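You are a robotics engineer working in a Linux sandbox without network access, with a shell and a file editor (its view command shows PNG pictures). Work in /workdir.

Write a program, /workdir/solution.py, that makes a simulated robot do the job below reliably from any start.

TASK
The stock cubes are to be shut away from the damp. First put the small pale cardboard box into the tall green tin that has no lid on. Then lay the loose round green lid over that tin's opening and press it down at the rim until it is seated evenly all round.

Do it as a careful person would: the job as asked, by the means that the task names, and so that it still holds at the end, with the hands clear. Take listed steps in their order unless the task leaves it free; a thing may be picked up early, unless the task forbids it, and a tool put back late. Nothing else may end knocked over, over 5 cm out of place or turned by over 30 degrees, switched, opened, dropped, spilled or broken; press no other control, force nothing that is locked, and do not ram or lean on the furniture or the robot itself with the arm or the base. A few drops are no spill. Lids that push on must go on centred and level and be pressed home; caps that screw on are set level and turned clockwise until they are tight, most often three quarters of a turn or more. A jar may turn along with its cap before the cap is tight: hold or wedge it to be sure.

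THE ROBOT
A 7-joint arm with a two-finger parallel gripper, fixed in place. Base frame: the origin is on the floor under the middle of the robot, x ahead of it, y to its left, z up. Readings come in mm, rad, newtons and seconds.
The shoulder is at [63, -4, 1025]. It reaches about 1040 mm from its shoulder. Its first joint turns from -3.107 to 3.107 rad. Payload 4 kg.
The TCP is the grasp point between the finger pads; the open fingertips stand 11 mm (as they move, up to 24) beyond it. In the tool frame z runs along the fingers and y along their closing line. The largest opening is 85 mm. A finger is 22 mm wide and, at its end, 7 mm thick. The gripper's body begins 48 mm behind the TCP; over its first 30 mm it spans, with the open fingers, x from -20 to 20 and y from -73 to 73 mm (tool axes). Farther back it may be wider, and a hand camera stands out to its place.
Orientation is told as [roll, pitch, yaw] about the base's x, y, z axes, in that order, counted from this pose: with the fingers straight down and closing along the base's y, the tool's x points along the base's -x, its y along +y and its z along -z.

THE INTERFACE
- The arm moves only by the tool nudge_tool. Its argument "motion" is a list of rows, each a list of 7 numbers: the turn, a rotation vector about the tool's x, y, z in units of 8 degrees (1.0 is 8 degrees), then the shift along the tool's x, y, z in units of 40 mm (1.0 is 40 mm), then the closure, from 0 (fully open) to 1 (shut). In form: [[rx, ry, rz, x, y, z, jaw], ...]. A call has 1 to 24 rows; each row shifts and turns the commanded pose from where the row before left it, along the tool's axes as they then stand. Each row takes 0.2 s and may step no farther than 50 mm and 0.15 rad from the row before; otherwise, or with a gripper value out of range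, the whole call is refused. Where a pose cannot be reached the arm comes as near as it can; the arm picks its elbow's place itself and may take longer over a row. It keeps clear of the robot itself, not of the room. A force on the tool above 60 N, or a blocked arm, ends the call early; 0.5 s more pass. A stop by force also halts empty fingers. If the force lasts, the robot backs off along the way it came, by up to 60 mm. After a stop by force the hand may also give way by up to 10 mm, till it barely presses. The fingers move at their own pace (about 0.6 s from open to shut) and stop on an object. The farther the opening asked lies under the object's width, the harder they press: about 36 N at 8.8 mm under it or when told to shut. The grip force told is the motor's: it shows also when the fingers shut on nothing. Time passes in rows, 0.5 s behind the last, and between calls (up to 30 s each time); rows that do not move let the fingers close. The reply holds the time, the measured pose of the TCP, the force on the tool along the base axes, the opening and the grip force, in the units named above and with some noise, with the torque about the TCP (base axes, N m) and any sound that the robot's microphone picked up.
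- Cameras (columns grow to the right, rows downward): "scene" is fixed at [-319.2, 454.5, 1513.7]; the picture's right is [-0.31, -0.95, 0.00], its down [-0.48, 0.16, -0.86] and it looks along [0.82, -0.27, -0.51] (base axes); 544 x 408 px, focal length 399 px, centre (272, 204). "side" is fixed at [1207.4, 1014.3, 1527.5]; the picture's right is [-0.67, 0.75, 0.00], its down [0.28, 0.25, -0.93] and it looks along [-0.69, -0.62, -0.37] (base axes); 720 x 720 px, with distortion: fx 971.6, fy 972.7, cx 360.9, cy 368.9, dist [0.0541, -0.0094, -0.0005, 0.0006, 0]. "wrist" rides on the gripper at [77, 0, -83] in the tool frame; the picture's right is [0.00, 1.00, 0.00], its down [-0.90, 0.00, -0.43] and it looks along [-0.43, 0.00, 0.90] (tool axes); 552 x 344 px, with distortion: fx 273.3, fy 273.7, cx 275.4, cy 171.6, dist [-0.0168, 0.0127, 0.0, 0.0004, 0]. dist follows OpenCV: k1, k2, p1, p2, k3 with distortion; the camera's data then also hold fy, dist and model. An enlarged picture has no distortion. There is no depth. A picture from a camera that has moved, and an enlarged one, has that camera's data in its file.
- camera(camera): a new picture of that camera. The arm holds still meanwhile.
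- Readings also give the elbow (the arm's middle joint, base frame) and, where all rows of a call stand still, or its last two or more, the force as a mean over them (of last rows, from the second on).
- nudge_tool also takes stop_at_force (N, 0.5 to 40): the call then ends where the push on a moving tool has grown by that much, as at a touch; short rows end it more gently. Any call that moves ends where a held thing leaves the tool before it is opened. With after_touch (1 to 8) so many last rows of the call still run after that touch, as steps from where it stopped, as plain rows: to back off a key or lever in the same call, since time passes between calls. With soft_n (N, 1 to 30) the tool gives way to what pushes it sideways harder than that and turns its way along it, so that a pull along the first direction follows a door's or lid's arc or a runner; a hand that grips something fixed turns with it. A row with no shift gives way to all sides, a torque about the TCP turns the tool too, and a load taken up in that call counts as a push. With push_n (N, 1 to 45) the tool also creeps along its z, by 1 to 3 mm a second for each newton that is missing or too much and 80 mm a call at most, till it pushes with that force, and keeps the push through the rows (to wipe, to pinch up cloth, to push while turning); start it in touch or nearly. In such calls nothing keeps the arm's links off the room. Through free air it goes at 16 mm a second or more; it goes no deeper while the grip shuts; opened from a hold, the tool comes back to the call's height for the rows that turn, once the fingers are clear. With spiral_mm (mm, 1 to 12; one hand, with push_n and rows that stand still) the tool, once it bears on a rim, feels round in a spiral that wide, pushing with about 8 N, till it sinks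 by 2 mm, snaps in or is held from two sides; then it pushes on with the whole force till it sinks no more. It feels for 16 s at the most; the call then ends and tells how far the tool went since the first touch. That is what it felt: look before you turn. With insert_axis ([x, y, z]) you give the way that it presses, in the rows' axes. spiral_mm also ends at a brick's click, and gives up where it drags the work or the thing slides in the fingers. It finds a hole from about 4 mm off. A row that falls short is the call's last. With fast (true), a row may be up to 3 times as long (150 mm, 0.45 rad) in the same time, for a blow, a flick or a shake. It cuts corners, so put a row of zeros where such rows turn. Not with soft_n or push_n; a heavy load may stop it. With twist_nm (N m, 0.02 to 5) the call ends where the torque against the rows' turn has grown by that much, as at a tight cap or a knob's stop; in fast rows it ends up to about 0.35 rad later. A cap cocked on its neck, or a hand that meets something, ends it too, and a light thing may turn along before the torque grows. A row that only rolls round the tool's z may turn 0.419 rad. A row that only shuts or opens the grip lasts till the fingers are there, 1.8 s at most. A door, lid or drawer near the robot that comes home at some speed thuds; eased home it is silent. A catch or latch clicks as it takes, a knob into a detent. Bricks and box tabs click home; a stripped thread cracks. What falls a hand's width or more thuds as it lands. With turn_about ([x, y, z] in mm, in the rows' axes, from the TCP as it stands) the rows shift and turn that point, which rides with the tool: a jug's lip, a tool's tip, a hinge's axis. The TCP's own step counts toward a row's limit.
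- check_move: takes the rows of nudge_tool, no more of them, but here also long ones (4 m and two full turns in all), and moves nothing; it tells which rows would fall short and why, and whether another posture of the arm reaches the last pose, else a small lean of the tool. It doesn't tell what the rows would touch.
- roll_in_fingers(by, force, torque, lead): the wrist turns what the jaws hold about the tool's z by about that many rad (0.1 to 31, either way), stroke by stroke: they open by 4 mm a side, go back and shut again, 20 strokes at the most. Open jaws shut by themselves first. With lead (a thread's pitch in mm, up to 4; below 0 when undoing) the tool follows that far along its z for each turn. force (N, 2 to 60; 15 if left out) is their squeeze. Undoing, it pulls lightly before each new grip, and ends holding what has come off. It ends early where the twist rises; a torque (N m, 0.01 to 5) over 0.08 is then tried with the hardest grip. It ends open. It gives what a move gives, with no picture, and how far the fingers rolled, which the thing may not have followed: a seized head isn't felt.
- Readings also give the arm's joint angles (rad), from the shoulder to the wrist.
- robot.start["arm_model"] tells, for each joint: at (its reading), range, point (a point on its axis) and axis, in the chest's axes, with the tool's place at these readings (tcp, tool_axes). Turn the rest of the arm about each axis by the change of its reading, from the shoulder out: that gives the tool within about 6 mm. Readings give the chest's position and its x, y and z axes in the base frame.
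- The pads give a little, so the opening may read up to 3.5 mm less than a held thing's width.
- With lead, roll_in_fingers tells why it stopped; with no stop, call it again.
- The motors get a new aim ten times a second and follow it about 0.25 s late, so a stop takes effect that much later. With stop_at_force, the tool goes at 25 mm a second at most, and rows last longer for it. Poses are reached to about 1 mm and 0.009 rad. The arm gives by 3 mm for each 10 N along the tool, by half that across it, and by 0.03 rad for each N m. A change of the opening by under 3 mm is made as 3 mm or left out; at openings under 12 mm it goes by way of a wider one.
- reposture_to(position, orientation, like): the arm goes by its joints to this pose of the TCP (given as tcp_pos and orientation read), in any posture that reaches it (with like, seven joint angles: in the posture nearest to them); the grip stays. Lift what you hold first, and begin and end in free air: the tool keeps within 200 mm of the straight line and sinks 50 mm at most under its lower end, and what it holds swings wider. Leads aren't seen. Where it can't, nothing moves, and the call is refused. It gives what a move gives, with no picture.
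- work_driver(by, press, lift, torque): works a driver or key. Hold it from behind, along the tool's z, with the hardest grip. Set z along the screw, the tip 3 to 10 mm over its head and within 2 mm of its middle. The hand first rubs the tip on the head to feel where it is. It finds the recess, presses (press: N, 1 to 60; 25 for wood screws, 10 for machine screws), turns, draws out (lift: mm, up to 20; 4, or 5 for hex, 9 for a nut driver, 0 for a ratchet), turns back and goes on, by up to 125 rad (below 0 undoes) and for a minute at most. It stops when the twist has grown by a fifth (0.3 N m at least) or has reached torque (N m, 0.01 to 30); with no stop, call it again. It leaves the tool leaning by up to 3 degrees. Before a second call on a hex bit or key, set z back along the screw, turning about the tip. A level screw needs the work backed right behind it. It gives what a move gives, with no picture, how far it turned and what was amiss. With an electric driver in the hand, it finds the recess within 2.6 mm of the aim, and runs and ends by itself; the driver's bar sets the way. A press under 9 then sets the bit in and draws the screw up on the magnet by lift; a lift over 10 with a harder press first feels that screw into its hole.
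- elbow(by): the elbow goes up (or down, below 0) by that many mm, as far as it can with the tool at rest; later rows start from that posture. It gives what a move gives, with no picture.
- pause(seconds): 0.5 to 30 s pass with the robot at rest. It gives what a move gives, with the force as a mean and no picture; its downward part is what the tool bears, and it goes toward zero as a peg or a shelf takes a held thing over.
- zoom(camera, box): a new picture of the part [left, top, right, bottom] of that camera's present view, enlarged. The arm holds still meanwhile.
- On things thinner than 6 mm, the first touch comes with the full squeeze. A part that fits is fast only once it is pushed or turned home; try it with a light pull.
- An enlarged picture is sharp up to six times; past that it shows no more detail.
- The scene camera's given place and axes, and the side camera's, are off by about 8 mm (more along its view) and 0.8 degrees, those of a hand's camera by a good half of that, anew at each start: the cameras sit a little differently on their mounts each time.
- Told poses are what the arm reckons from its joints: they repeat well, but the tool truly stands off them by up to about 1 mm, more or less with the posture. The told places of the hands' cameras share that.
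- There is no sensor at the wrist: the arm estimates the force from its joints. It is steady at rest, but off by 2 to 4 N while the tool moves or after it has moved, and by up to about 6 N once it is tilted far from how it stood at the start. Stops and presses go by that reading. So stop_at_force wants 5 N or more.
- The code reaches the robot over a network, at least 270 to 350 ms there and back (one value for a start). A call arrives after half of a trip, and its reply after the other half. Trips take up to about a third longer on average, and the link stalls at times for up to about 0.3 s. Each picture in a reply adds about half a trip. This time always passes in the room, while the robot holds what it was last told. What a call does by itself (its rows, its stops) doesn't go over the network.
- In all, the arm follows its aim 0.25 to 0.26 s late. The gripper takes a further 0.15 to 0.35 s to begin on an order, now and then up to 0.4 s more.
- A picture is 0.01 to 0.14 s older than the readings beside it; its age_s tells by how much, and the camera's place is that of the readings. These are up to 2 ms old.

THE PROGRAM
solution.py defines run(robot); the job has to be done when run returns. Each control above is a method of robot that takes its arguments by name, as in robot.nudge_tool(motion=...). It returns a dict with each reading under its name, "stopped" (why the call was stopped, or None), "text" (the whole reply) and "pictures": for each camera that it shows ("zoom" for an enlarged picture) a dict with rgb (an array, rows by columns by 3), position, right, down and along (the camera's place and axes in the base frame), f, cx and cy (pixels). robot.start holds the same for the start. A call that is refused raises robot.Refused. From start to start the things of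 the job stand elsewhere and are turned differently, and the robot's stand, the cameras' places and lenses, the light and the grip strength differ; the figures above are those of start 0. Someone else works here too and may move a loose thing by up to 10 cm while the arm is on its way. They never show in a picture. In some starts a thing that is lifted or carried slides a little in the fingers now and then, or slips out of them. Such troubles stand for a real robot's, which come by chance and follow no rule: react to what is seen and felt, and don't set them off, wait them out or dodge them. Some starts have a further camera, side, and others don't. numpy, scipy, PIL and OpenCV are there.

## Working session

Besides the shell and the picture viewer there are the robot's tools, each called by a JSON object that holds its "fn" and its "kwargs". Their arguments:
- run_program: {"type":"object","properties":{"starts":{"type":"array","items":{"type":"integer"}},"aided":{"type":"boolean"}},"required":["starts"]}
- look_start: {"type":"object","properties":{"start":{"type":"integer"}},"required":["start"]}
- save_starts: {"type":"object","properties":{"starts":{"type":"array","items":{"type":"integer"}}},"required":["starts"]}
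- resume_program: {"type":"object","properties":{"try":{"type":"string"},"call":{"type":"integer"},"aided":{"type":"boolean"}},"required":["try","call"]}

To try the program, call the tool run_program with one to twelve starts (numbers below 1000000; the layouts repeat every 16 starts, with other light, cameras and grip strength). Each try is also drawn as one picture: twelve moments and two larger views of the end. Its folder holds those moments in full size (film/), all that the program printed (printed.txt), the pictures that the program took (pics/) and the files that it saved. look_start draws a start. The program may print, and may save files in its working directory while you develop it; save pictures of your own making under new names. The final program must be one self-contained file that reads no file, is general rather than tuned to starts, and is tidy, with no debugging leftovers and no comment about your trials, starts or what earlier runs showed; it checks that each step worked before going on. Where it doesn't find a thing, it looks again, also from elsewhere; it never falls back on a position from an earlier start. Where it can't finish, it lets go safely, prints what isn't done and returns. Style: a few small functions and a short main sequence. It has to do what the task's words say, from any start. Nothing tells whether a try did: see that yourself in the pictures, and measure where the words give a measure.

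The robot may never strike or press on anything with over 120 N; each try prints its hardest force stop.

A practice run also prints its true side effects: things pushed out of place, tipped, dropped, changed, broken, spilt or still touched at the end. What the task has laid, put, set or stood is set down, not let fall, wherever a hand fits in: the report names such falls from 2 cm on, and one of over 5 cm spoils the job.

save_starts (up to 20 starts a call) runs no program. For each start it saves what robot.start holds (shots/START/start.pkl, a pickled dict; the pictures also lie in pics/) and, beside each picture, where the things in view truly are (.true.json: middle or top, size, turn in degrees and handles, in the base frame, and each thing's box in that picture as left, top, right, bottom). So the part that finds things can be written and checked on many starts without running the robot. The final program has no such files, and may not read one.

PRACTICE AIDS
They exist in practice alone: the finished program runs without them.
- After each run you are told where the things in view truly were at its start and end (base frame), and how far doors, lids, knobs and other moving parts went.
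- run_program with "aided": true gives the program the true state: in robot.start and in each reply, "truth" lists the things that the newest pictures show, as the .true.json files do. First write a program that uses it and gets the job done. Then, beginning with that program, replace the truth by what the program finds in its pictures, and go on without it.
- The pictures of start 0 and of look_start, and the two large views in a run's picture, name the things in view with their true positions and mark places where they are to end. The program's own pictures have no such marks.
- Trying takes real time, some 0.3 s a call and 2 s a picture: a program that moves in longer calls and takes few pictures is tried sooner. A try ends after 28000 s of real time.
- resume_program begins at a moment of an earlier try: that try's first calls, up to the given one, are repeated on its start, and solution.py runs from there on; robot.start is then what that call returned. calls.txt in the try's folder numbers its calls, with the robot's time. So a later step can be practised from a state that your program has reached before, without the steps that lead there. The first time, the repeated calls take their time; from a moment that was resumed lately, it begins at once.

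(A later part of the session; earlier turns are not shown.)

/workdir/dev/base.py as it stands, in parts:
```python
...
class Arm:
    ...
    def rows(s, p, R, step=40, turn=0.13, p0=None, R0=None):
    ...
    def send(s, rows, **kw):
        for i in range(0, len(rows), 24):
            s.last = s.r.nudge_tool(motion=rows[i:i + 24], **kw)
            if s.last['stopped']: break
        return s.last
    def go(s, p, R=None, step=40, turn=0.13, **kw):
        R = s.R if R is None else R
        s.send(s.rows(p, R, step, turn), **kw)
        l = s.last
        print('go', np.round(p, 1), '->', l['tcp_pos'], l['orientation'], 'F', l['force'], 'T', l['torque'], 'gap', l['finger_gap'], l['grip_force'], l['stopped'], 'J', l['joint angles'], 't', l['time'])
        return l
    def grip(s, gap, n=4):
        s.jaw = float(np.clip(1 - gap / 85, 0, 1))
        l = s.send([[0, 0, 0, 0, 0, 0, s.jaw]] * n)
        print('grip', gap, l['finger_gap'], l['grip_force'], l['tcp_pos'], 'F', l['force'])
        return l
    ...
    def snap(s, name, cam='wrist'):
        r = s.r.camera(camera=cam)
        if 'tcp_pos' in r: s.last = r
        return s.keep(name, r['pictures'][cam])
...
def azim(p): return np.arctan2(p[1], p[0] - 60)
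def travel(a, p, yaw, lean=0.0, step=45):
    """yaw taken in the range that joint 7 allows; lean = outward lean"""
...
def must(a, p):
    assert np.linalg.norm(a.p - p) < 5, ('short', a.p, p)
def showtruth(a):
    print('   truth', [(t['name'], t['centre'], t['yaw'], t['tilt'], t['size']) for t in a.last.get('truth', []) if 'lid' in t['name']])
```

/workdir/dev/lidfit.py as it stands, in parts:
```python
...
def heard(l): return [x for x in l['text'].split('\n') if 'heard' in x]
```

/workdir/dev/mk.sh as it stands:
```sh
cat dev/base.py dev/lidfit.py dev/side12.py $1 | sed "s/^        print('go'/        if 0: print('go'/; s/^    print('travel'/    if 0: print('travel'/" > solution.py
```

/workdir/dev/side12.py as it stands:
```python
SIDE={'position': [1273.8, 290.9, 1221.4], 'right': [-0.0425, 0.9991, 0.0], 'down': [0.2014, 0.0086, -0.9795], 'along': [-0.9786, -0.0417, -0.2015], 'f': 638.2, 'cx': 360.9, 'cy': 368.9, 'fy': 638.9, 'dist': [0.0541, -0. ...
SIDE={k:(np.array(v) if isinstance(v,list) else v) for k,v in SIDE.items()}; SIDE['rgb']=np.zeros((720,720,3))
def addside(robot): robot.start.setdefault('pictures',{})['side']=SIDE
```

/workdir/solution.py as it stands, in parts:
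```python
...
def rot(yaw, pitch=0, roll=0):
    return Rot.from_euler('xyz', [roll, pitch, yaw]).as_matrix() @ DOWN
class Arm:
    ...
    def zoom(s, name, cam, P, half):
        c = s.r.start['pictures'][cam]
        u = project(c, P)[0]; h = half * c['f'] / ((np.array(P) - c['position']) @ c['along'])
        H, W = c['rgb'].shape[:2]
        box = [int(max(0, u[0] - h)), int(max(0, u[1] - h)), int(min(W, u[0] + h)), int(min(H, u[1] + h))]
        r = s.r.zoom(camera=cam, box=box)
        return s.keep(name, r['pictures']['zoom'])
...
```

View /workdir/m.png

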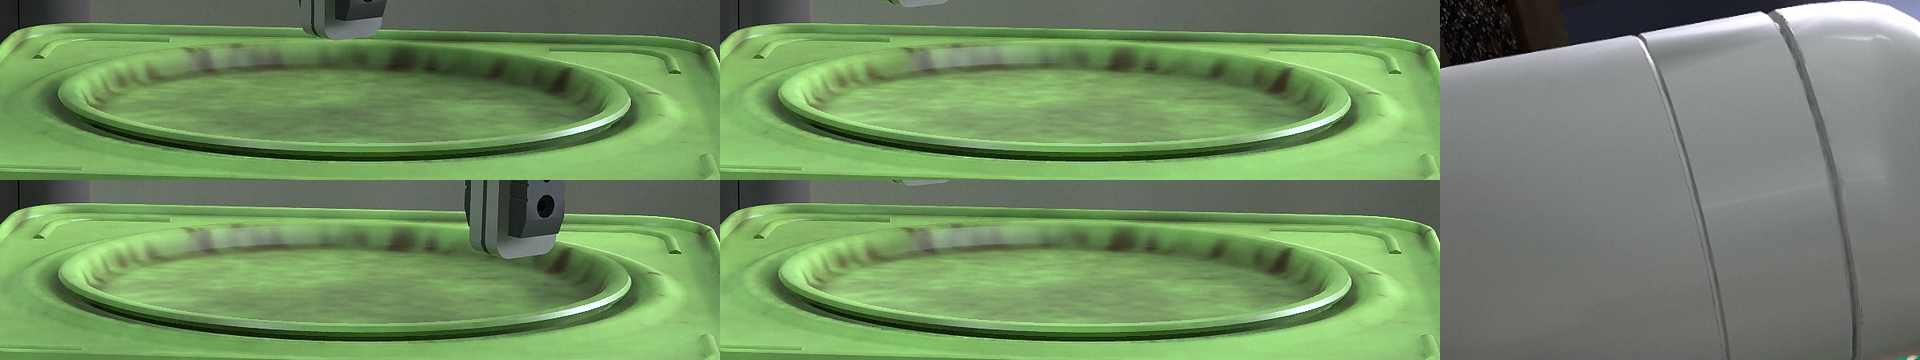

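```bash
cd /workdir; cat > dev/e8.py <<'EOF'
def push(a, g, fs, name, z=1101):
    R = a.R
    a.go([*g, z + 8], R); a.go([*g, z], R)
    l = a.send(a.rows(a.p - [0, 0, 20], a.R, 2), stop_at_force=6)
    z0 = l['tcp_pos'][2]
    for f in fs:
        l = a.send([[0, 0, 0, 0, 0, 0, a.jaw]] * 12, push_n=f)
        print('push', name, f, 'touch', z0, l['tcp_pos'], l['force'], l['torque'], l['finger_gap'], l['stopped'], heard(l), l['time'])
    a.snap('tmp'); showtruth(a)
    a.send([[0, 0, 0, 0, 0, -0.3, a.jaw]] * 4); a.go([*g, z + 12], R)
def run(robot):
    addside(robot)
    a = Arm(robot); a.jaw = 1.0
    tin = np.array([462, 310.]); az = azim(tin)
    a.grip(85)
    for ang in (180, 0, 90, 270):
        t = az + np.radians(ang); g = tin + 68 * np.array([np.cos(t), np.sin(t)])
        yaw = az - np.radians(180 if ang % 180 == 0 else 90)
        travel(a, [*g, 1100], yaw); must(a, [*g, 1100])
        push(a, g, (15, 25, 35, 45), ang, 1090)
    a.go([*tin, 1115]); a.grip(0)
    push(a, tin, (10, 15, 20, 25, 30, 35, 40, 45), 'centre', 1095)
EOF
sh dev/mk.sh dev/e8.py
```

```text
(no output)
```

{"fn": "resume_program", "kwargs": {"try": "runs/008_start12", "call": 22, "aided": true}}

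```text
start 12: the program ran to its end; ended at 170 s after 61 calls; force stops 0; side effects: none; picture: runs/012_start12/film.png
truly, at the start (base frame, mm): stock cube box middle [631.0, 129.0, 756.0], turned 152.0 degrees; stained cracker tin middle [462.0, 310.0, 894.0], turned 86.0 degrees
truly, at the end (base frame, mm): stock cube box middle [631.0, 129.0, 756.0], turned 152.0 degrees; stained cracker tin middle [462.0, 311.0, 894.0], turned 86.0 degrees; stained tin lid middle [462.0, 311.0, 1067.0], turned 109.0 degrees; drying rice cake middle [636.0, 461.0, 727.0], turned -159.0 degrees; drying rice cake middle [591.0, 507.0, 727.0], turned 109.0 degrees
6.7, 351.1, 1081.8] [0.3, 1.0, 14.5] [-0.05, 0.13, -0.16] 85.5 None [] 71.2
push 0 25 touch 1083.6 [516.7, 351.0, 1081.5] [2.4, 2.3, 24.2] [-0.06, 0.14, -0.12] 85.5 None [] 74.5
push 0 35 touch 1083.6 [516.5, 350.9, 1081.2] [-1.0, 1.1, 35.3] [-0.18, 0.19, -0.13] 85.5 None ['heard: snap'] 77.7
push 0 45 touch 1083.6 [516.5, 350.8, 1081.1] [0.8, 2.2, 44.7] [-0.18, 0.2, -0.16] 86.0 None [] 81.0
   truth [('stained tin lid', [462.0, 310.0, 1067.0], 109.0, 1, [172.0, 172.0, 9.0])]
push 90 15 touch 1082.4 [420.5, 364.7, 1082.0] [0.8, 0.8, 15.5] [-0.22, 0.27, 0.05] 85.5 None [] 95.8
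push 90 25 touch 1082.4 [420.4, 364.7, 1081.8] [0.3, 0.4, 26.1] [-0.41, 0.35, 0.06] 85.5 None [] 99.1
push 90 35 touch 1082.4 [420.3, 364.7, 1081.7] [0.0, 0.2, 35.2] [-0.54, 0.48, 0.05] 85.5 None [] 102.4
push 90 45 touch 1082.4 [419.9, 364.3, 1081.4] [-0.6, -0.4, 44.4] [-0.64, 0.59, 0.04] 86.0 None [] 105.7
   truth [('stained tin lid', [462.0, 310.0, 1067.0], 109.0, 0, [172.0, 172.0, 9.0])]
push 270 15 touch 1082.2 [503.0, 256.8, 1081.7] [-0.9, 1.5, 15.4] [-0.27, 0.37, -0.06] 85.5 None [] 118.6
push 270 25 touch 1082.2 [503.0, 256.6, 1081.7] [-1.3, 1.3, 24.7] [-0.35, 0.55, -0.05] 85.5 None [] 121.9
push 270 35 touch 1082.2 [502.7, 256.4, 1081.5] [-2.1, 0.8, 35.3] [-0.44, 0.7, -0.06] 86.0 None [] 125.2
push 270 45 touch 1082.2 [502.5, 256.2, 1081.3] [-3.5, 0.2, 44.5] [-0.43, 0.68, -0.19] 86.0 None [] 128.4
   truth [('stained tin lid', [462.0, 310.0, 1067.0], 109.0, 0, [172.0, 172.0, 9.0])]
grip 0 0.0 19.6 [462.3, 309.8, 1115.0] F [-0.5, 1.5, 0.7]
push centre 10 touch 1087.6 [463.0, 310.3, 1087.5] [-0.6, -0.5, 10.1] [0.17, -0.08, -0.09] 0.0 None [] 143.3
push centre 15 touch 1087.6 [462.9, 310.2, 1087.4] [-0.8, -0.6, 16.1] [0.17, -0.07, -0.09] 0.0 None [] 146.6
push centre 20 touch 1087.6 [462.9, 310.2, 1087.3] [-1.1, -1.0, 20.6] [0.16, -0.06, -0.09] 0.0 None [] 149.9
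push centre 25 touch 1087.6 [462.8, 310.2, 1087.2] [-1.8, -1.4, 25.1] [0.15, -0.05, -0.09] 0.0 None [] 153.1
push centre 30 touch 1087.6 [462.8, 310.1, 1087.2] [-2.5, -2.0, 29.4] [0.12, -0.04, -0.1] 0.0 None [] 156.4
push centre 35 touch 1087.6 [462.8, 310.1, 1087.1] [-3.3, -2.6, 35.0] [0.1, -0.04, -0.1] 0.0 None [] 159.7
push centre 40 touch 1087.6 [462.8, 310.1, 1087.1] [-3.6, -2.8, 39.4] [0.09, -0.03, -0.09] 0.0 None [] 162.9
push centre 45 touch 1087.6 [462.8, 310.3, 1087.2] [-4.2, -3.4, 45.3] [0.1, -0.01, -0.09] 0.0 None [] 166.3
   truth [('stained tin lid', [462.0, 311.0, 1067.0], 109.0, 0, [172.0, 172.0, 9.0])]
```

```bash
cd /workdir; head -9 runs/012_start12/printed.txt | cut -c1-170
```

```text
grip 85 84.8 0.0 [401.7, 254.4, 1125.4] F [0.4, 0.8, 0.8]
push 180 15 touch 1083.2 [408.0, 268.4, 1081.4] [-0.7, 1.9, 14.2] [-0.42, 0.07, -0.11] 85.5 None [] 48.5
push 180 25 touch 1083.2 [408.1, 268.3, 1081.1] [-1.1, -0.3, 24.4] [-0.41, 0.07, -0.08] 85.5 None [] 51.8
push 180 35 touch 1083.2 [408.2, 268.2, 1080.9] [-3.2, -1.2, 34.6] [-0.43, 0.04, -0.1] 86.0 None [] 55.0
push 180 45 touch 1083.2 [408.2, 268.1, 1080.9] [-4.4, -1.6, 44.9] [-0.44, 0.02, -0.09] 86.0 None [] 58.3
   truth [('stained tin lid', [462.0, 311.0, 1068.0], 109.0, 1, [172.0, 172.0, 9.0])]
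push 0 15 touch 1083.6 [516.7, 351.1, 1081.8] [0.3, 1.0, 14.5] [-0.05, 0.13, -0.16] 85.5 None [] 71.2
push 0 25 touch 1083.6 [516.7, 351.0, 1081.5] [2.4, 2.3, 24.2] [-0.06, 0.14, -0.12] 85.5 None [] 74.5
push 0 35 touch 1083.6 [516.5, 350.9, 1081.2] [-1.0, 1.1, 35.3] [-0.18, 0.19, -0.13] 85.5 None ['heard: snap'] 77.7
```

```bash
cd /workdir; cat > dev/e9.py <<'EOF'
def push(a, g, fs, name, z, n):
    R = a.R
    a.go([*g, z], R)
    l = a.send(a.rows(a.p - [0, 0, 20], a.R, 2), stop_at_force=6)
    out = [f'{name} touch {l["tcp_pos"]}']
    for f in fs:
        l = a.send([[0, 0, 0, 0, 0, 0, a.jaw]] * n, push_n=f)
        out.append(f'{l["force"][2]}N:{l["tcp_pos"][2]}{heard(l) or ""}')
    a.snap('tmp'); out += [str((t['centre'], t['tilt'])) for t in a.last['truth'] if 'lid' in t['name']]
    a.send([[0, 0, 0, 0, 0, -0.3, a.jaw]] * 4); a.go([*g, z + 12], R)
    print(*out)
    return 'snap' in ' '.join(out)
def run(robot):
    a = Arm(robot); a.jaw = 1.0
    tin = np.array([462, 310.5]); az = azim(tin)
    a.grip(GAP)
    for ang, r, fs, n in PLAN:
        t = az + np.radians(ang); g = tin + r * np.array([np.cos(t), np.sin(t)])
        yaw = az - np.radians(180 if ang % 180 == 0 else 90)
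        z = 1090 if GAP else 1101
        travel(a, [*g, z + 12], yaw); must(a, [*g, z + 12])
        if push(a, g, fs, (ang, r), z, n): break
EOF
cat > dev/var.sh <<'EOF'
sh dev/mk.sh dev/e9.py; echo "GAP=$1; PLAN=$2" >> solution.py
EOF
sh dev/var.sh 0 "[(0,0,(8,12,16,20,24,28,32,36,40,45),8)]"
```

```text
(no output)
```

{"fn": "resume_program", "kwargs": {"try": "runs/008_start12", "call": 22, "aided": true}}

```text
start 12: the program ran to its end; ended at 72 s after 17 calls; force stops 0; side effects: none; picture: runs/013_start12/film.png
truly, at the start (base frame, mm): stock cube box middle [631.0, 129.0, 756.0], turned 152.0 degrees; stained cracker tin middle [462.0, 310.0, 894.0], turned 86.0 degrees
truly, at the end (base frame, mm): stock cube box middle [631.0, 129.0, 756.0], turned 152.0 degrees; stained cracker tin middle [462.0, 310.0, 894.0], turned 86.0 degrees; stained tin lid middle [462.0, 310.0, 1068.0], turned 109.0 degrees; drying rice cake middle [636.0, 461.0, 727.0], turned -159.0 degrees
grip 0 0.0 18.9 [401.7, 254.4, 1125.4] F [0.4, 0.9, 0.7]
(0, 0) touch [462.1, 310.7, 1088.9] 8.1N:1088.8 13.0N:1088.7 16.0N:1088.7 20.7N:1088.6 23.7N:1088.6 28.4N:1088.5 31.4N:1088.5 36.0N:1088.5 40.7N:1088.5 45.4N:1088.5 ([462.0, 310.0, 1068.0], 0)
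```

```bash
cd /workdir; sh dev/var.sh 85 "[(0,68,(45,45),12),(0,68,(45,45),12),(90,68,(45,45),12),(180,68,(45,45),12),(270,68,(45,45),12)]"
```

```text
(no output)
```

{"fn": "resume_program", "kwargs": {"try": "runs/008_start12", "call": 22, "aided": true}}

```text
start 12: the program ran to its end; ended at 86 s after 25 calls; force stops 0; side effects: none; picture: runs/014_start12/film.png
truly, at the start (base frame, mm): stock cube box middle [631.0, 129.0, 756.0], turned 152.0 degrees; stained cracker tin middle [462.0, 310.0, 894.0], turned 86.0 degrees
truly, at the end (base frame, mm): stock cube box middle [631.0, 129.0, 756.0], turned 152.0 degrees; stained cracker tin middle [462.0, 310.0, 894.0], turned 86.0 degrees; stained tin lid middle [462.0, 310.0, 1067.0], turned 109.0 degrees; drying rice cake middle [591.0, 507.0, 727.0], turned 109.0 degrees; drying rice cake middle [546.0, 551.0, 727.0], turned 153.0 degrees; drying rice cake middle [636.0, 461.0, 727.0], turned -159.0 degrees; drying rice cake middle [508.0, 589.0, 728.0], turned 157.0 degrees
grip 85 84.8 0.0 [401.7, 254.4, 1125.4] F [0.5, 0.8, 0.8]
(0, 68) touch [514.5, 352.9, 1083.5] 44.4N:1081.3 44.5N:1081.3 ([462.0, 310.0, 1068.0], 1)
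(0, 68) touch [516.2, 352.3, 1083.5] 45.4N:1081.3 45.5N:1081.3 ([462.0, 310.0, 1068.0], 1)
(90, 68) touch [420.2, 364.5, 1083.4] 45.1N:1080.8['heard: snap'] 45.1N:1080.8 ([462.0, 310.0, 1067.0], 1)
```

```bash
cd /workdir; sh dev/var.sh 85 "[(180,63,(20,30,45),12),(0,63,(20,30,45),12),(90,63,(20,30,45),12),(270,63,(20,30,45),12)]"
```

```text
(no output)
```

{"fn": "resume_program", "kwargs": {"try": "runs/008_start12", "call": 22, "aided": true}}

```text
start 12: the program ran to its end; ended at 113 s after 37 calls; force stops 0; side effects: none; picture: runs/015_start12/film.png
truly, at the start (base frame, mm): stock cube box middle [631.0, 129.0, 756.0], turned 152.0 degrees; stained cracker tin middle [462.0, 310.0, 894.0], turned 86.0 degrees
truly, at the end (base frame, mm): stock cube box middle [631.0, 129.0, 756.0], turned 152.0 degrees; stained cracker tin middle [462.0, 311.0, 894.0], turned 86.0 degrees; stained tin lid middle [463.0, 311.0, 1068.0], turned 109.0 degrees; drying rice cake middle [680.0, 417.0, 728.0], turned 59.0 degrees; drying rice cake middle [636.0, 461.0, 727.0], turned -159.0 degrees
grip 85 84.8 0.0 [401.7, 254.4, 1125.4] F [0.5, 0.8, 0.8]
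(180, 63) touch [411.4, 272.0, 1083.1] 20.7N:1081.6 29.5N:1081.4 45.4N:1081.2 ([462.0, 311.0, 1068.0], 1)
(0, 63) touch [511.4, 349.2, 1083.5] 19.3N:1083.1 30.2N:1082.7 44.7N:1082.4 ([462.0, 311.0, 1068.0], 0)
(90, 63) touch [424.0, 360.6, 1083.5] 20.1N:1083.1 29.2N:1082.8 44.8N:1082.5 ([462.0, 311.0, 1068.0], 0)
(270, 63) touch [500.4, 260.8, 1083.9] 19.4N:1083.0 30.1N:1082.8 44.3N:1082.3 ([463.0, 311.0, 1068.0], 0)
```

```bash
cd /workdir; cat > dev/e10.py <<'EOF'
K = [0]
def shot(a, label):
    a.zoom(f's{K[0]:02d}', 'side', [462, 310, 1070], 110); print('SHOT', K[0], label); K[0] += 1
def run(robot):
    addside(robot)
    a = Arm(robot); a.jaw = 1.0
    tin = np.array([462, 310.5]); az = azim(tin)
    a.grip(GAP); shot(a, 'start')
    for ang, r, fs, n in PLAN:
        t = np.radians(ang); g = tin + r * np.array([np.cos(t), np.sin(t)])
        yaw = np.radians(-180 if ang % 180 == 0 else -90)
        z = 1090 if GAP else 1101
        travel(a, [*g, z + 12], yaw); must(a, [*g, z + 12]); R = rot(yaw)
        a.go([*g, z], R)
        l = a.send(a.rows(a.p - [0, 0, 20], a.R, 2), stop_at_force=6)
        shot(a, f'{ang} {r} touch {l["tcp_pos"]}')
        for f in fs:
            l = a.send([[0, 0, 0, 0, 0, 0, a.jaw]] * n, push_n=f)
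            shot(a, f'{ang} {r} {l["force"][2]}N {l["tcp_pos"][2]} {heard(l) or ""}')
        a.send([[0, 0, 0, 0, 0, -0.3, a.jaw]] * 4); a.go([*g, z + 12], R)
        shot(a, 'free')
EOF
sh dev/mk.sh dev/e10.py; echo "GAP=85; PLAN=[(90,63,(15,30,45),8),(270,63,(15,30,45),8),(90,70,(15,30,45),8),(270,70,(15,30,45),8),(90,70,(45,),8)]" >> solution.py
cat > dev/track.py <<'EOF'
import sys,cv2,numpy as np
d=sys.argv[1]
labels=[l.strip()[5:] for l in open(d+'/printed.txt') if l.startswith('SHOT')]
ref=cv2.imread(d+'/s00.png')
P={'L':(56,345,80,380),'R':(612,355,636,395),'F':(300,408,400,425),'tinL':(0,395,60,470)}
P['tin']=(200,470,500,500); del P['tinL']
def shift(a,b,box):
    x0,y0,x1,y1=box; A=a[y0:y1,x0:x1].astype(np.float32); best=None
    B=b[y0-25:y1+25,x0-12:x1+12].astype(np.float32)
    s=cv2.matchTemplate(cv2.resize(B,None,fx=4,fy=4,interpolation=cv2.INTER_CUBIC),cv2.resize(A,None,fx=4,fy=4,interpolation=cv2.INTER_CUBIC),cv2.TM_CCOEFF_NORMED)
    _,m,_,p=cv2.minMaxLoc(s); return (p[0]/4-12)*0.302,-(p[1]/4-25)*0.302,m
for k,l in enumerate(labels):
    im=cv2.imread(d+'/s%02d.png'%k)
    print('%-48s'%l,'  '.join('%s %5.2f %5.2f%s'%(n,*shift(ref,im,b)[:2],' ' if shift(ref,im,b)[2]>.8 else '?') for n,b in P.items()))
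EOF
```

```text
(no output)
```

{"fn": "resume_program", "kwargs": {"try": "runs/008_start12", "call": 22}}

```text
start 12: the program ran to its end; ended at 125 s after 63 calls; force stops 0; side effects: none; picture: runs/016_start12/film.png
truly, at the start (base frame, mm): stock cube box middle [631.0, 129.0, 756.0], turned 152.0 degrees; stained cracker tin middle [462.0, 310.0, 894.0], turned 86.0 degrees
truly, at the end (base frame, mm): stock cube box middle [631.0, 129.0, 756.0], turned 152.0 degrees; stained cracker tin middle [462.0, 310.0, 894.0], turned 86.0 degrees; stained tin lid middle [462.0, 310.0, 1067.0], turned 109.0 degrees; drying rice cake middle [591.0, 507.0, 727.0], turned 109.0 degrees; drying rice cake middle [546.0, 551.0, 727.0], turned 153.0 degrees; drying rice cake middle [636.0, 461.0, 727.0], turned -159.0 degrees; drying rice cake middle [508.0, 589.0, 728.0], turned 157.0 degrees; drying rice cake middle [680.0, 417.0, 728.0], turned 59.0 degrees; drying rice cake middle [633.0, 549.0, 727.0], turned -34.0 degrees; drying rice cake middle [472.0, 626.0, 728.0], turned -71.0 degrees
grip 85 84.8 0.0 [401.7, 254.4, 1125.4] F [0.5, 0.8, 0.8]
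SHOT 0 start
SHOT 1 90 63 touch [462.1, 373.7, 1083.5]
SHOT 2 90 63 15.2N 1081.8 
SHOT 3 90 63 29.5N 1081.5 
SHOT 4 90 63 44.8N 1081.1 
SHOT 5 free
SHOT 6 270 63 touch [462.3, 247.7, 1083.3]
SHOT 7 270 63 16.1N 1082.0 
SHOT 8 270 63 30.2N 1081.0 ['heard: snap']
SHOT 9 270 63 44.9N 1080.8 
SHOT 10 free
SHOT 11 90 70 touch [461.4, 381.3, 1082.4]
SHOT 12 90 70 14.5N 1082.0 
SHOT 13 90 70 30.6N 1081.9 
SHOT 14 90 70 45.0N 1081.7 
SHOT 15 free
SHOT 16 270 70 touch [462.6, 240.1, 1082.5]
SHOT 17 270 70 15.7N 1082.1 
SHOT 18 270 70 30.1N 1081.8 
SHOT 19 270 70 44.9N 1081.6 
SHOT 20 free
SHOT 21 90 70 touch [462.1, 380.1, 1082.5]
SHOT 22 90 70 44.8N 1081.7 
SHOT 23 free
```

```bash
cd /workdir; d=$(ls -d runs/* | tail -1); python3 dev/track.py $d
```

```text
0 start                                          L  0.00 -0.00   R  0.00 -0.00   F  0.00 -0.00   tin  0.00 -0.00 
1 90 63 touch [462.1, 373.7, 1083.5]             L  0.08 -0.00   R  0.08 -0.08   F -0.38 -0.00   tin -1.59  0.08 
2 90 63 15.2N 1081.8                             L  0.08  1.81   R  0.08 -1.74   F  3.62  0.30   tin -1.81  0.08 
3 90 63 29.5N 1081.5                             L  0.08  1.43   R  0.08 -1.89   F  3.62 -0.08   tin -2.04  0.08 
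4 90 63 44.8N 1081.1                             L  0.15  0.91   R  0.15 -2.04   F  3.62 -0.60   tin -1.66 -0.00 
5 free                                           L  0.00 -0.08   R  0.08 -0.08   F -1.66 -0.00   tin  0.00 -0.00 
6 270 63 touch [462.3, 247.7, 1083.3]            L  0.00 -0.15   R  0.08  0.38   F -2.27  0.23   tin -0.53 -0.00 
7 270 63 16.1N 1082.0                            L  0.00 -1.96   R  0.15  2.87   F -3.62  0.45   tin -1.59  0.08 
8 270 63 30.2N 1081.0 ['heard: snap']            L -0.15 -1.96   R -0.15 -0.38   F -3.62 -1.21   tin -1.96 -0.00 
9 270 63 44.9N 1080.8                            L -0.15 -2.04   R -0.15 -0.38   F -3.62 -1.21   tin -1.81 -0.00 
10 free                                          L -0.08 -1.21   R -0.15 -1.21   F -1.66 -1.28   tin -0.83 -0.00 
11 90 70 touch [461.4, 381.3, 1082.4]            L -0.08 -1.21   R -3.10  6.04?  F -1.59 -1.28   tin -2.27  0.08 
12 90 70 14.5N 1082.0                            L -0.08 -1.21   R -3.17  5.89?  F -1.59 -1.28   tin -2.72  0.08 
13 90 70 30.6N 1081.9                            L -0.08 -1.21   R -3.25  5.81?  F -1.51 -1.28   tin -1.36 -0.00 
14 90 70 45.0N 1081.7                            L -0.08 -1.13   R -3.25  5.81?  F -1.51 -1.28   tin -0.53 -0.00 
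15 free                                          L -0.08 -1.21   R -0.08 -1.21   F -1.74 -1.28   tin -0.45 -0.00 
16 270 70 touch [462.6, 240.1, 1082.5]           L -2.72 -1.81?  R -0.15 -1.21   F -1.96 -1.28   tin -1.51 -0.00 
17 270 70 15.7N 1082.1                           L -2.79 -1.66?  R -0.15 -1.21   F -2.27 -1.28   tin -1.89 -0.00 
18 270 70 30.1N 1081.8                           L -2.87 -1.28?  R -0.15 -1.21   F -2.57 -1.28   tin -1.89 -0.00 
19 270 70 44.9N 1081.6                           L -2.94 -1.13?  R -0.08 -1.21   F -0.68 -1.36   tin -2.64 -0.00 
20 free                                          L  0.00 -1.21   R -0.08 -1.28   F -0.45 -1.36   tin -0.83 -0.00 
21 90 70 touch [462.1, 380.1, 1082.5]            L  0.00 -1.28   R  3.62  3.77?  F  0.30 -1.36   tin -1.51 -0.00 
22 90 70 44.8N 1081.7                            L  0.00 -1.21   R  3.62  3.70?  F  0.23 -1.36   tin -3.62 -0.00 
23 free                                          L  0.00 -1.28   R -0.08 -1.28   F  0.15 -1.36   tin -0.91 -0.00 
```

```bash
cd /workdir; cat > dev/e9.py <<'EOF'
def push(a, g, fs, name, z, n):
    R = a.R
    a.go([*g, z], R)
    l = a.send(a.rows(a.p - [0, 0, 20], a.R, 2), stop_at_force=6)
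    out = [f'{name} touch {l["tcp_pos"][2]}']
    for f in fs:
        l = a.send([[0, 0, 0, 0, 0, 0, a.jaw]] * n, push_n=f) if f > 3 else a.send([[0, 0, 0, 0, 0, f / 40, a.jaw]] + [[0, 0, 0, 0, 0, 0, a.jaw]] * 3)
        out.append(f'{l["force"][2]}N:{l["tcp_pos"][2]}{heard(l) or ""}{l["stopped"] or ""}')
        if heard(l) or l['stopped']: break
    a.send([[0, 0, 0, 0, 0, -0.3, a.jaw]] * 4); a.go([*g, z + 12], R)
    print(*out)
    return 'snap' in ' '.join(out)
def run(robot):
    a = Arm(robot); a.jaw = 1.0
    tin = np.array([462, 310.5]); az = azim(tin)
    a.grip(GAP)
    for ang, r, fs, n in PLAN:
        t = az + np.radians(ang); g = tin + r * np.array([np.cos(t), np.sin(t)])
        yaw = az + (np.radians(ang) + np.radians(225)) % np.pi - np.radians(225) + (0 if GAP else -np.pi / 2 if (ang + 45) % 180 >= 90 else np.pi / 2)
        z = 1090 if GAP else 1106
        travel(a, [*g, z + 12], yaw); must(a, [*g, z + 12])
        if push(a, g, fs, (ang, r), z, n): break
EOF
sh dev/var.sh 0 "[(0,0,(20,30,40,44)+(1,)*6,8)]"
```

```text
(no output)
```

{"fn": "resume_program", "kwargs": {"try": "runs/008_start12", "call": 22}}

```text
start 12: the program ran to its end; ended at 50 s after 8 calls; force stops 0; side effects: none; picture: runs/017_start12/film.png
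truly, at the start (base frame, mm): stock cube box middle [631.0, 129.0, 756.0], turned 152.0 degrees; stained cracker tin middle [462.0, 310.0, 894.0], turned 86.0 degrees
truly, at the end (base frame, mm): stock cube box middle [631.0, 129.0, 756.0], turned 152.0 degrees; stained cracker tin middle [462.0, 310.0, 894.0], turned 86.0 degrees; stained tin lid middle [462.0, 310.0, 1067.0], turned 109.0 degrees
grip 0 0.0 18.9 [401.7, 254.4, 1125.4] F [0.4, 0.9, 0.7]
(0, 0) touch 1088.8 19.6N:1088.4 30.1N:1087.1['heard: snap']
```

```bash
cd /workdir; sh dev/var.sh 85 "[(90,67,(20,40),8)]*6+[(270,67,(20,40),8)]*3"
```

```text
(no output)
```

{"fn": "resume_program", "kwargs": {"try": "runs/008_start12", "call": 22}}

```text
start 12: the program ran to its end; ended at 150 s after 64 calls; force stops 0; side effects: none; picture: runs/018_start12/film.png
truly, at the start (base frame, mm): stock cube box middle [631.0, 129.0, 756.0], turned 152.0 degrees; stained cracker tin middle [462.0, 310.0, 894.0], turned 86.0 degrees
truly, at the end (base frame, mm): stock cube box middle [631.0, 129.0, 756.0], turned 152.0 degrees; stained cracker tin middle [462.0, 310.0, 894.0], turned 86.0 degrees; stained tin lid middle [462.0, 310.0, 1067.0], turned 108.0 degrees; drying rice cake middle [680.0, 417.0, 728.0], turned 59.0 degrees; drying rice cake middle [636.0, 461.0, 727.0], turned -159.0 degrees
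grip 85 84.8 0.0 [401.7, 254.4, 1125.4] F [0.5, 0.8, 0.8]
(90, 67) touch 1083.5 19.9N:1081.8 39.4N:1081.3
(90, 67) touch 1083.2 19.8N:1081.7 40.5N:1081.3
(90, 67) touch 1083.6 21.8N:1081.7 39.8N:1081.3
(90, 67) touch 1083.5 19.6N:1081.6 39.5N:1081.2
(90, 67) touch 1083.4 19.4N:1081.7 39.4N:1081.1
(90, 67) touch 1083.5 20.4N:1081.7 39.9N:1081.2
(270, 67) touch 1083.6 19.7N:1081.8 39.7N:1081.4
(270, 67) touch 1083.6 19.7N:1081.5 41.1N:1081.1
(270, 67) touch 1082.2 20.7N:1081.7 39.3N:1081.3
```

```bash
cd /workdir; sh dev/var.sh 85 "[(a,67,(f,),12) for f in (18,24,30,36) for a in (90,270,0,180)]"
```

```text
(no output)
```

{"fn": "resume_program", "kwargs": {"try": "runs/008_start12", "call": 22}}

```text
start 12: the program ran to its end; ended at 182 s after 73 calls; force stops 0; side effects: none; picture: runs/019_start12/film.png
truly, at the start (base frame, mm): stock cube box middle [631.0, 129.0, 756.0], turned 152.0 degrees; stained cracker tin middle [462.0, 310.0, 894.0], turned 86.0 degrees
truly, at the end (base frame, mm): stock cube box middle [631.0, 129.0, 756.0], turned 152.0 degrees; stained cracker tin middle [462.0, 310.0, 894.0], turned 86.0 degrees; stained tin lid middle [462.0, 310.0, 1067.0], turned 109.0 degrees
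grip 85 84.8 0.0 [401.7, 254.4, 1125.4] F [0.5, 0.8, 0.8]
(90, 67) touch 1083.5 17.9N:1081.6
(270, 67) touch 1083.4 18.9N:1081.4
(0, 67) touch 1083.5 17.4N:1081.7
(180, 67) touch 1083.5 17.7N:1081.6
(90, 67) touch 1083.6 23.9N:1081.6
(270, 67) touch 1083.5 23.1N:1081.5
(0, 67) touch 1083.4 23.3N:1081.4
(180, 67) touch 1083.6 23.8N:1081.5
(90, 67) touch 1083.3 30.4N:1081.3
(270, 67) touch 1083.4 29.4N:1081.3
(0, 67) touch 1083.4 30.0N:1081.6
(180, 67) touch 1083.4 31.3N:1081.0['heard: snap']
```

```bash
cd /workdir; sh dev/var.sh 0 "[(a,78,(20,40),8) for a in (90,270,0,180,45,225,135,315)]"
```

```text
(no output)
```

{"fn": "resume_program", "kwargs": {"try": "runs/008_start12", "call": 22}}

```text
start 12: the program ran to its end; ended at 151 s after 57 calls; force stops 0; side effects: none; picture: runs/020_start12/film.png
truly, at the start (base frame, mm): stock cube box middle [631.0, 129.0, 756.0], turned 152.0 degrees; stained cracker tin middle [462.0, 310.0, 894.0], turned 86.0 degrees
truly, at the end (base frame, mm): stock cube box middle [631.0, 129.0, 756.0], turned 152.0 degrees; stained cracker tin middle [462.0, 310.0, 894.0], turned 86.0 degrees; stained tin lid middle [462.0, 311.0, 1068.0], turned 109.0 degrees; drying rice cake middle [680.0, 417.0, 728.0], turned 59.0 degrees; drying rice cake middle [636.0, 461.0, 727.0], turned -159.0 degrees; drying rice cake middle [722.0, 375.0, 727.0], turned -56.0 degrees; drying rice cake middle [591.0, 507.0, 727.0], turned 109.0 degrees
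grip 0 0.0 18.9 [401.7, 254.4, 1125.4] F [0.4, 0.9, 0.7]
(90, 78) touch 1095.7 19.0N:1094.4 39.6N:1094.3
(270, 78) touch 1095.8 20.4N:1094.3 39.4N:1094.2
(0, 78) touch 1096.1 19.9N:1094.3 40.8N:1094.1
(180, 78) touch 1095.8 20.8N:1094.3 39.4N:1094.1
(45, 78) touch 1095.5 19.4N:1094.7 40.7N:1094.5
(225, 78) touch 1095.5 19.8N:1094.9 40.6N:1094.6
(135, 78) touch 1095.4 20.1N:1094.6 39.8N:1094.4
(315, 78) touch 1095.3 19.6N:1094.8 40.5N:1094.5
```

```bash
cd /workdir; sed -i "s/^P\['tin'\].*/del P['tinL']/" dev/track.py; sh dev/mk.sh dev/e10.py; echo "GAP=0; PLAN=[(90,0,(10,14,18,22,26,30,34,38,42),8),(90,0,(20,30,40),8)]" >> solution.py; sed -i 's/^        for f in fs:/        for f in fs:/' solution.py
```

```text
(no output)
```

{"fn": "resume_program", "kwargs": {"try": "runs/008_start12", "call": 22}}

```text
start 12: the program ran to its end; ended at 93 s after 40 calls; force stops 0; side effects: none; picture: runs/021_start12/film.png
truly, at the start (base frame, mm): stock cube box middle [631.0, 129.0, 756.0], turned 152.0 degrees; stained cracker tin middle [462.0, 310.0, 894.0], turned 86.0 degrees
truly, at the end (base frame, mm): stock cube box middle [631.0, 129.0, 756.0], turned 152.0 degrees; stained cracker tin middle [462.0, 310.0, 894.0], turned 86.0 degrees; stained tin lid middle [462.0, 310.0, 1068.0], turned 109.0 degrees; drying rice cake middle [636.0, 461.0, 727.0], turned -159.0 degrees
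grip 0 0.0 18.9 [401.7, 254.4, 1125.4] F [0.4, 0.9, 0.7]
SHOT 0 start
SHOT 1 90 0 touch [461.7, 310.7, 1088.9]
SHOT 2 90 0 8.7N 1088.8 
SHOT 3 90 0 15.0N 1088.7 
SHOT 4 90 0 18.1N 1088.6 
SHOT 5 90 0 22.8N 1088.6 
SHOT 6 90 0 25.9N 1088.5 
SHOT 7 90 0 30.5N 1088.5 
SHOT 8 90 0 33.5N 1088.5 
SHOT 9 90 0 38.2N 1088.4 
SHOT 10 90 0 42.8N 1088.4 
SHOT 11 free
SHOT 12 90 0 touch [461.8, 310.6, 1088.8]
SHOT 13 90 0 19.7N 1088.5 
SHOT 14 90 0 30.4N 1088.4 
SHOT 15 90 0 39.6N 1088.3 
SHOT 16 free
```

```bash
cd /workdir; d=$(ls -d runs/* | tail -1); python3 dev/track.py $d;  sh dev/mk.sh dev/e10.py; echo "GAP=0; PLAN=[(90,60,(15,25,35,45),8),(270,60,(15,25,35,45),8),(90,45,(15,25,35,45),8),(270,45,(15,25,35,45),8)]" >> solution.py; sed -i "s/; print('SHOT', K\[0\], label)/; open('labels.txt','a').write(f'SHOT {K[0]} {label}\\\\n')/" solution.py dev/e10.py; sed -i 's/printed.txt/labels.txt/' dev/track.py
```

```text
0 start                                          L  0.00 -0.00   R  0.00 -0.00   F  0.00 -0.00 
1 90 0 touch [461.7, 310.7, 1088.9]              L -0.08  0.08   R -0.15 -0.00   F  0.83 -0.00 
2 90 0 8.7N 1088.8                               L -0.08  0.08   R -0.08 -0.00   F  0.60 -0.00 
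3 90 0 15.0N 1088.7                              L -0.15  0.08   R -0.08 -0.00   F  0.45 -0.00 
4 90 0 18.1N 1088.6                              L -0.15  0.08   R -0.08 -0.00   F  0.23 -0.00 
5 90 0 22.8N 1088.6                              L -0.08  0.08   R -0.08 -0.00   F  0.08 -0.00 
6 90 0 25.9N 1088.5                              L -0.08  0.08   R -0.08 -0.00   F -0.23 -0.00 
7 90 0 30.5N 1088.5                              L -0.08 -0.00   R -0.08 -0.00   F -0.53 -0.00 
8 90 0 33.5N 1088.5                              L -0.08 -0.00   R -0.08 -0.00   F -0.91 -0.00 
9 90 0 38.2N 1088.4                              L -0.08 -0.00   R  0.00 -0.00   F -1.21 -0.00 
10 90 0 42.8N 1088.4                             L -0.08 -0.00   R  0.00 -0.00   F -1.66 -0.00 
11 free                                          L  0.00 -0.00   R  0.00 -0.00   F -0.45 -0.00 
12 90 0 touch [461.8, 310.6, 1088.8]             L -0.08  0.08   R  0.00 -0.00   F -0.53 -0.00 
13 90 0 19.7N 1088.5                             L  0.00 -0.00   R  0.00 -0.00   F -1.13 -0.00 
14 90 0 30.4N 1088.4                             L -0.08 -0.00   R  0.00 -0.08   F -1.66 -0.00 
15 90 0 39.6N 1088.3                             L  0.00 -0.00   R  0.00 -0.08   F -1.06 -0.08 
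16 free                                          L  0.00 -0.00   R  0.00 -0.08   F -1.13 -0.00 
```

{"fn": "resume_program", "kwargs": {"try": "runs/008_start12", "call": 22}}

```text
start 12: the program ran to its end; ended at 128 s after 62 calls; force stops 0; side effects: none; picture: runs/022_start12/film.png
truly, at the start (base frame, mm): stock cube box middle [631.0, 129.0, 756.0], turned 152.0 degrees; stained cracker tin middle [462.0, 310.0, 894.0], turned 86.0 degrees
truly, at the end (base frame, mm): stock cube box middle [631.0, 129.0, 756.0], turned 152.0 degrees; stained cracker tin middle [462.0, 310.0, 894.0], turned 86.0 degrees; stained tin lid middle [463.0, 311.0, 1066.0], turned 109.0 degrees
grip 0 0.0 18.9 [401.7, 254.4, 1125.4] F [0.4, 0.9, 0.7]
```

```bash
cd /workdir; d=$(ls -d runs/* | tail -1); python3 dev/track.py $d
```

```text
0 start                                          L  0.00 -0.00   R  0.00 -0.00   F  0.00 -0.00 
1 90 60 touch [461.5, 370.7, 1088.9]             L  0.00  0.08   R  0.00 -0.08   F  0.23 -0.00 
2 90 60 14.8N 1087.5                             L  0.00  1.74   R -0.08 -1.66   F  3.62  0.23 
3 90 60 25.1N 1087.2                             L  0.00  0.91   R -0.08 -1.96   F  3.62 -0.60 
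4 90 60 34.9N 1086.5                             L  0.00 -2.04   R -0.08 -2.11   F -0.23 -2.11 
5 90 60 45.1N 1086.4                             L  0.00 -2.04   R  0.00 -2.11   F  1.06 -2.11 
6 free                                           L -0.08 -2.04   R -0.15 -2.11   F  0.08 -2.11 
7 270 60 touch [462.5, 249.4, 1087.1]            L  3.62  3.77   R -0.15 -2.11   F  0.08 -2.11 
8 270 60 14.9N 1086.8                            L  3.62  3.85   R -0.15 -2.04   F -0.30 -2.11 
9 270 60 26.3N 1086.6                            L  3.62  3.77   R -0.15 -2.11   F  0.91 -2.11 
10 270 60 34.6N 1086.6                           L  3.62  3.77   R -0.08 -2.04   F  0.68 -2.11 
11 270 60 44.5N 1086.3                           L  3.62  3.77   R -0.08 -2.11   F  0.23 -2.11 
12 free                                          L -0.08 -2.11   R -0.08 -2.11   F  0.83 -2.11 
13 90 45 touch [461.9, 356.7, 1086.9]            L -0.08 -2.04   R  0.00 -2.11   F  0.83 -2.11 
14 90 45 14.5N 1086.6                            L -0.08 -2.04   R  0.00 -2.11   F  0.60 -2.11 
15 90 45 24.3N 1086.5                            L -0.08 -2.04   R  0.00 -2.11   F  0.45 -2.11 
16 90 45 34.4N 1086.4                            L -0.08 -2.04   R  0.00 -2.11   F  1.51 -2.19 
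17 90 45 44.7N 1086.4                            L  0.00 -2.11   R  0.00 -2.11   F  1.21 -2.19 
18 free                                          L -0.08 -2.04   R  0.00 -2.11   F  1.43 -2.11 
19 270 45 touch [462.4, 265.4, 1086.9]           L  3.10  3.02   R  0.00 -2.11   F  0.45 -2.11 
20 270 45 15.9N 1086.6                           L  3.25  3.02   R  0.00 -2.11   F  1.36 -2.19 
21 270 45 25.6N 1086.4                           L  3.17  3.10   R  0.00 -2.11   F  1.13 -2.19 
22 270 45 33.7N 1086.4                           L  3.10  3.10   R  0.00 -2.11   F  0.68 -2.19 
23 270 45 44.9N 1086.4                           L  3.10  3.02   R  0.00 -2.11   F  0.23 -2.19 
24 free                                          L  0.00 -2.19   R  0.08 -2.11   F  0.83 -2.19 
```

```bash
cd /workdir; cat > dev/e11.py <<'EOF'
class Spy:
    def __init__(s, r): s.r = r; s.start = r.start; s.snapped = False
    def __getattr__(s, n):
        def f(**k):
            l = getattr(s.r, n)(**k)
            if heard(l): print('   ', n, list(k), heard(l)); s.snapped = True
            return l
        return f
def run(robot):
    robot = Spy(robot)
    a = Arm(robot); a.jaw = 1.0
    tin = np.array([462, 310.5]); az = azim(tin)
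    a.grip(GAP)
    for ang, r, fs, n in PLAN:
        t = az + np.radians(ang); g = tin + r * np.array([np.cos(t), np.sin(t)])
        yaw = az + (np.radians(ang) + np.radians(225)) % np.pi - np.radians(225)
        z = 1098
        travel(a, [*g, z + 12], yaw); must(a, [*g, z + 12]); R = rot(yaw)
        a.go([*g, z], R)
        l = a.send(a.rows(a.p - [0, 0, 20], a.R, 2), stop_at_force=6)
        out = [f'{ang} {r} touch {l["tcp_pos"][2]}']
        for f in fs:
            l = a.send([[0, 0, 0, 0, 0, 0, a.jaw]] * n, push_n=f)
            out.append(f'{l["force"][2]}N:{l["tcp_pos"][2]}{heard(l) or ""}{l["stopped"] or ""}')
        a.send([[0, 0, 0, 0, 0, -0.3, a.jaw]] * 4); a.go([*g, z + 12], R)
        print(*out)
EOF
cat > dev/var.sh <<'EOF'
sh dev/mk.sh dev/e11.py; echo "GAP=$1; PLAN=$2" >> solution.py
EOF
sh dev/var.sh 0 "[(a,64,(20,30,42),8) for a in (180,0,90)]"
```

```text
(no output)
```

{"fn": "resume_program", "kwargs": {"try": "runs/008_start12", "call": 22}}

```text
start 12: the program ran to its end; ended at 87 s after 25 calls; force stops 0; side effects: none; picture: runs/023_start12/film.png
truly, at the start (base frame, mm): stock cube box middle [631.0, 129.0, 756.0], turned 152.0 degrees; stained cracker tin middle [462.0, 310.0, 894.0], turned 86.0 degrees
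truly, at the end (base frame, mm): stock cube box middle [631.0, 129.0, 756.0], turned 152.0 degrees; stained cracker tin middle [462.0, 310.0, 894.0], turned 86.0 degrees; stained tin lid middle [462.0, 310.0, 1067.0], turned 109.0 degrees; drying rice cake middle [591.0, 507.0, 727.0], turned 109.0 degrees; drying rice cake middle [546.0, 551.0, 727.0], turned 153.0 degrees; drying rice cake middle [636.0, 461.0, 727.0], turned -159.0 degrees
grip 0 0.0 18.9 [401.7, 254.4, 1125.4] F [0.4, 0.9, 0.7]
180 64 touch 1088.9 19.6N:1087.3 30.0N:1087.0 42.4N:1086.9
    nudge_tool ['motion', 'push_n'] ['heard: snap']
0 64 touch 1088.9 19.6N:1086.8['heard: snap'] 30.7N:1086.8 40.8N:1086.7
90 64 touch 1087.7 20.6N:1087.4 31.2N:1087.2 41.7N:1087.2
```

```bash
cd /workdir; sh dev/var.sh 0 "[(a,64,(20,30,42),8) for a in (45,225,135)]"
```

```text
(no output)
```

{"fn": "resume_program", "kwargs": {"try": "runs/008_start12", "call": 22}}

```text
start 12: the program ran to its end; ended at 86 s after 25 calls; force stops 0; side effects: none; picture: runs/024_start12/film.png
truly, at the start (base frame, mm): stock cube box middle [631.0, 129.0, 756.0], turned 152.0 degrees; stained cracker tin middle [462.0, 310.0, 894.0], turned 86.0 degrees
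truly, at the end (base frame, mm): stock cube box middle [631.0, 129.0, 756.0], turned 152.0 degrees; stained cracker tin middle [462.0, 310.0, 894.0], turned 86.0 degrees; stained tin lid middle [462.0, 311.0, 1066.0], turned 109.0 degrees
grip 0 0.0 18.9 [401.7, 254.4, 1125.4] F [0.4, 0.9, 0.7]
    nudge_tool ['motion'] ['heard: snap']
45 64 touch 1088.9 20.5N:1087.1 29.6N:1086.5 41.3N:1086.5
225 64 touch 1087.0 20.1N:1086.6 29.9N:1086.5 41.7N:1086.4
135 64 touch 1087.0 19.7N:1086.6 30.4N:1086.5 42.5N:1086.4
```

```bash
cd /workdir; sh dev/var.sh 0 "[(a,60,(20,30,42),8) for a in (270,90,0)]"
```

```text
(no output)
```

{"fn": "resume_program", "kwargs": {"try": "runs/008_start12", "call": 22}}

```text
start 12: the program ran to its end; ended at 86 s after 25 calls; force stops 0; side effects: none; picture: runs/025_start12/film.png
truly, at the start (base frame, mm): stock cube box middle [631.0, 129.0, 756.0], turned 152.0 degrees; stained cracker tin middle [462.0, 310.0, 894.0], turned 86.0 degrees
truly, at the end (base frame, mm): stock cube box middle [631.0, 129.0, 756.0], turned 152.0 degrees; stained cracker tin middle [462.0, 310.0, 894.0], turned 86.0 degrees; stained tin lid middle [462.0, 311.0, 1066.0], turned 109.0 degrees; drying rice cake middle [636.0, 461.0, 727.0], turned -159.0 degrees; drying rice cake middle [591.0, 507.0, 727.0], turned 109.0 degrees; drying rice cake middle [680.0, 417.0, 728.0], turned 59.0 degrees; drying rice cake middle [546.0, 551.0, 727.0], turned 153.0 degrees; drying rice cake middle [722.0, 375.0, 727.0], turned -56.0 degrees; drying rice cake middle [679.0, 501.0, 727.0], turned -150.0 degrees
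grip 0 0.0 18.9 [401.7, 254.4, 1125.4] F [0.4, 0.9, 0.7]
    nudge_tool ['motion'] ['heard: snap']
270 60 touch 1088.9 20.2N:1087.2 29.6N:1087.0 41.8N:1086.4
90 60 touch 1087.0 18.7N:1086.6 29.7N:1086.5 41.9N:1086.5
0 60 touch 1086.9 19.1N:1086.6 29.0N:1086.5 41.9N:1086.4
```

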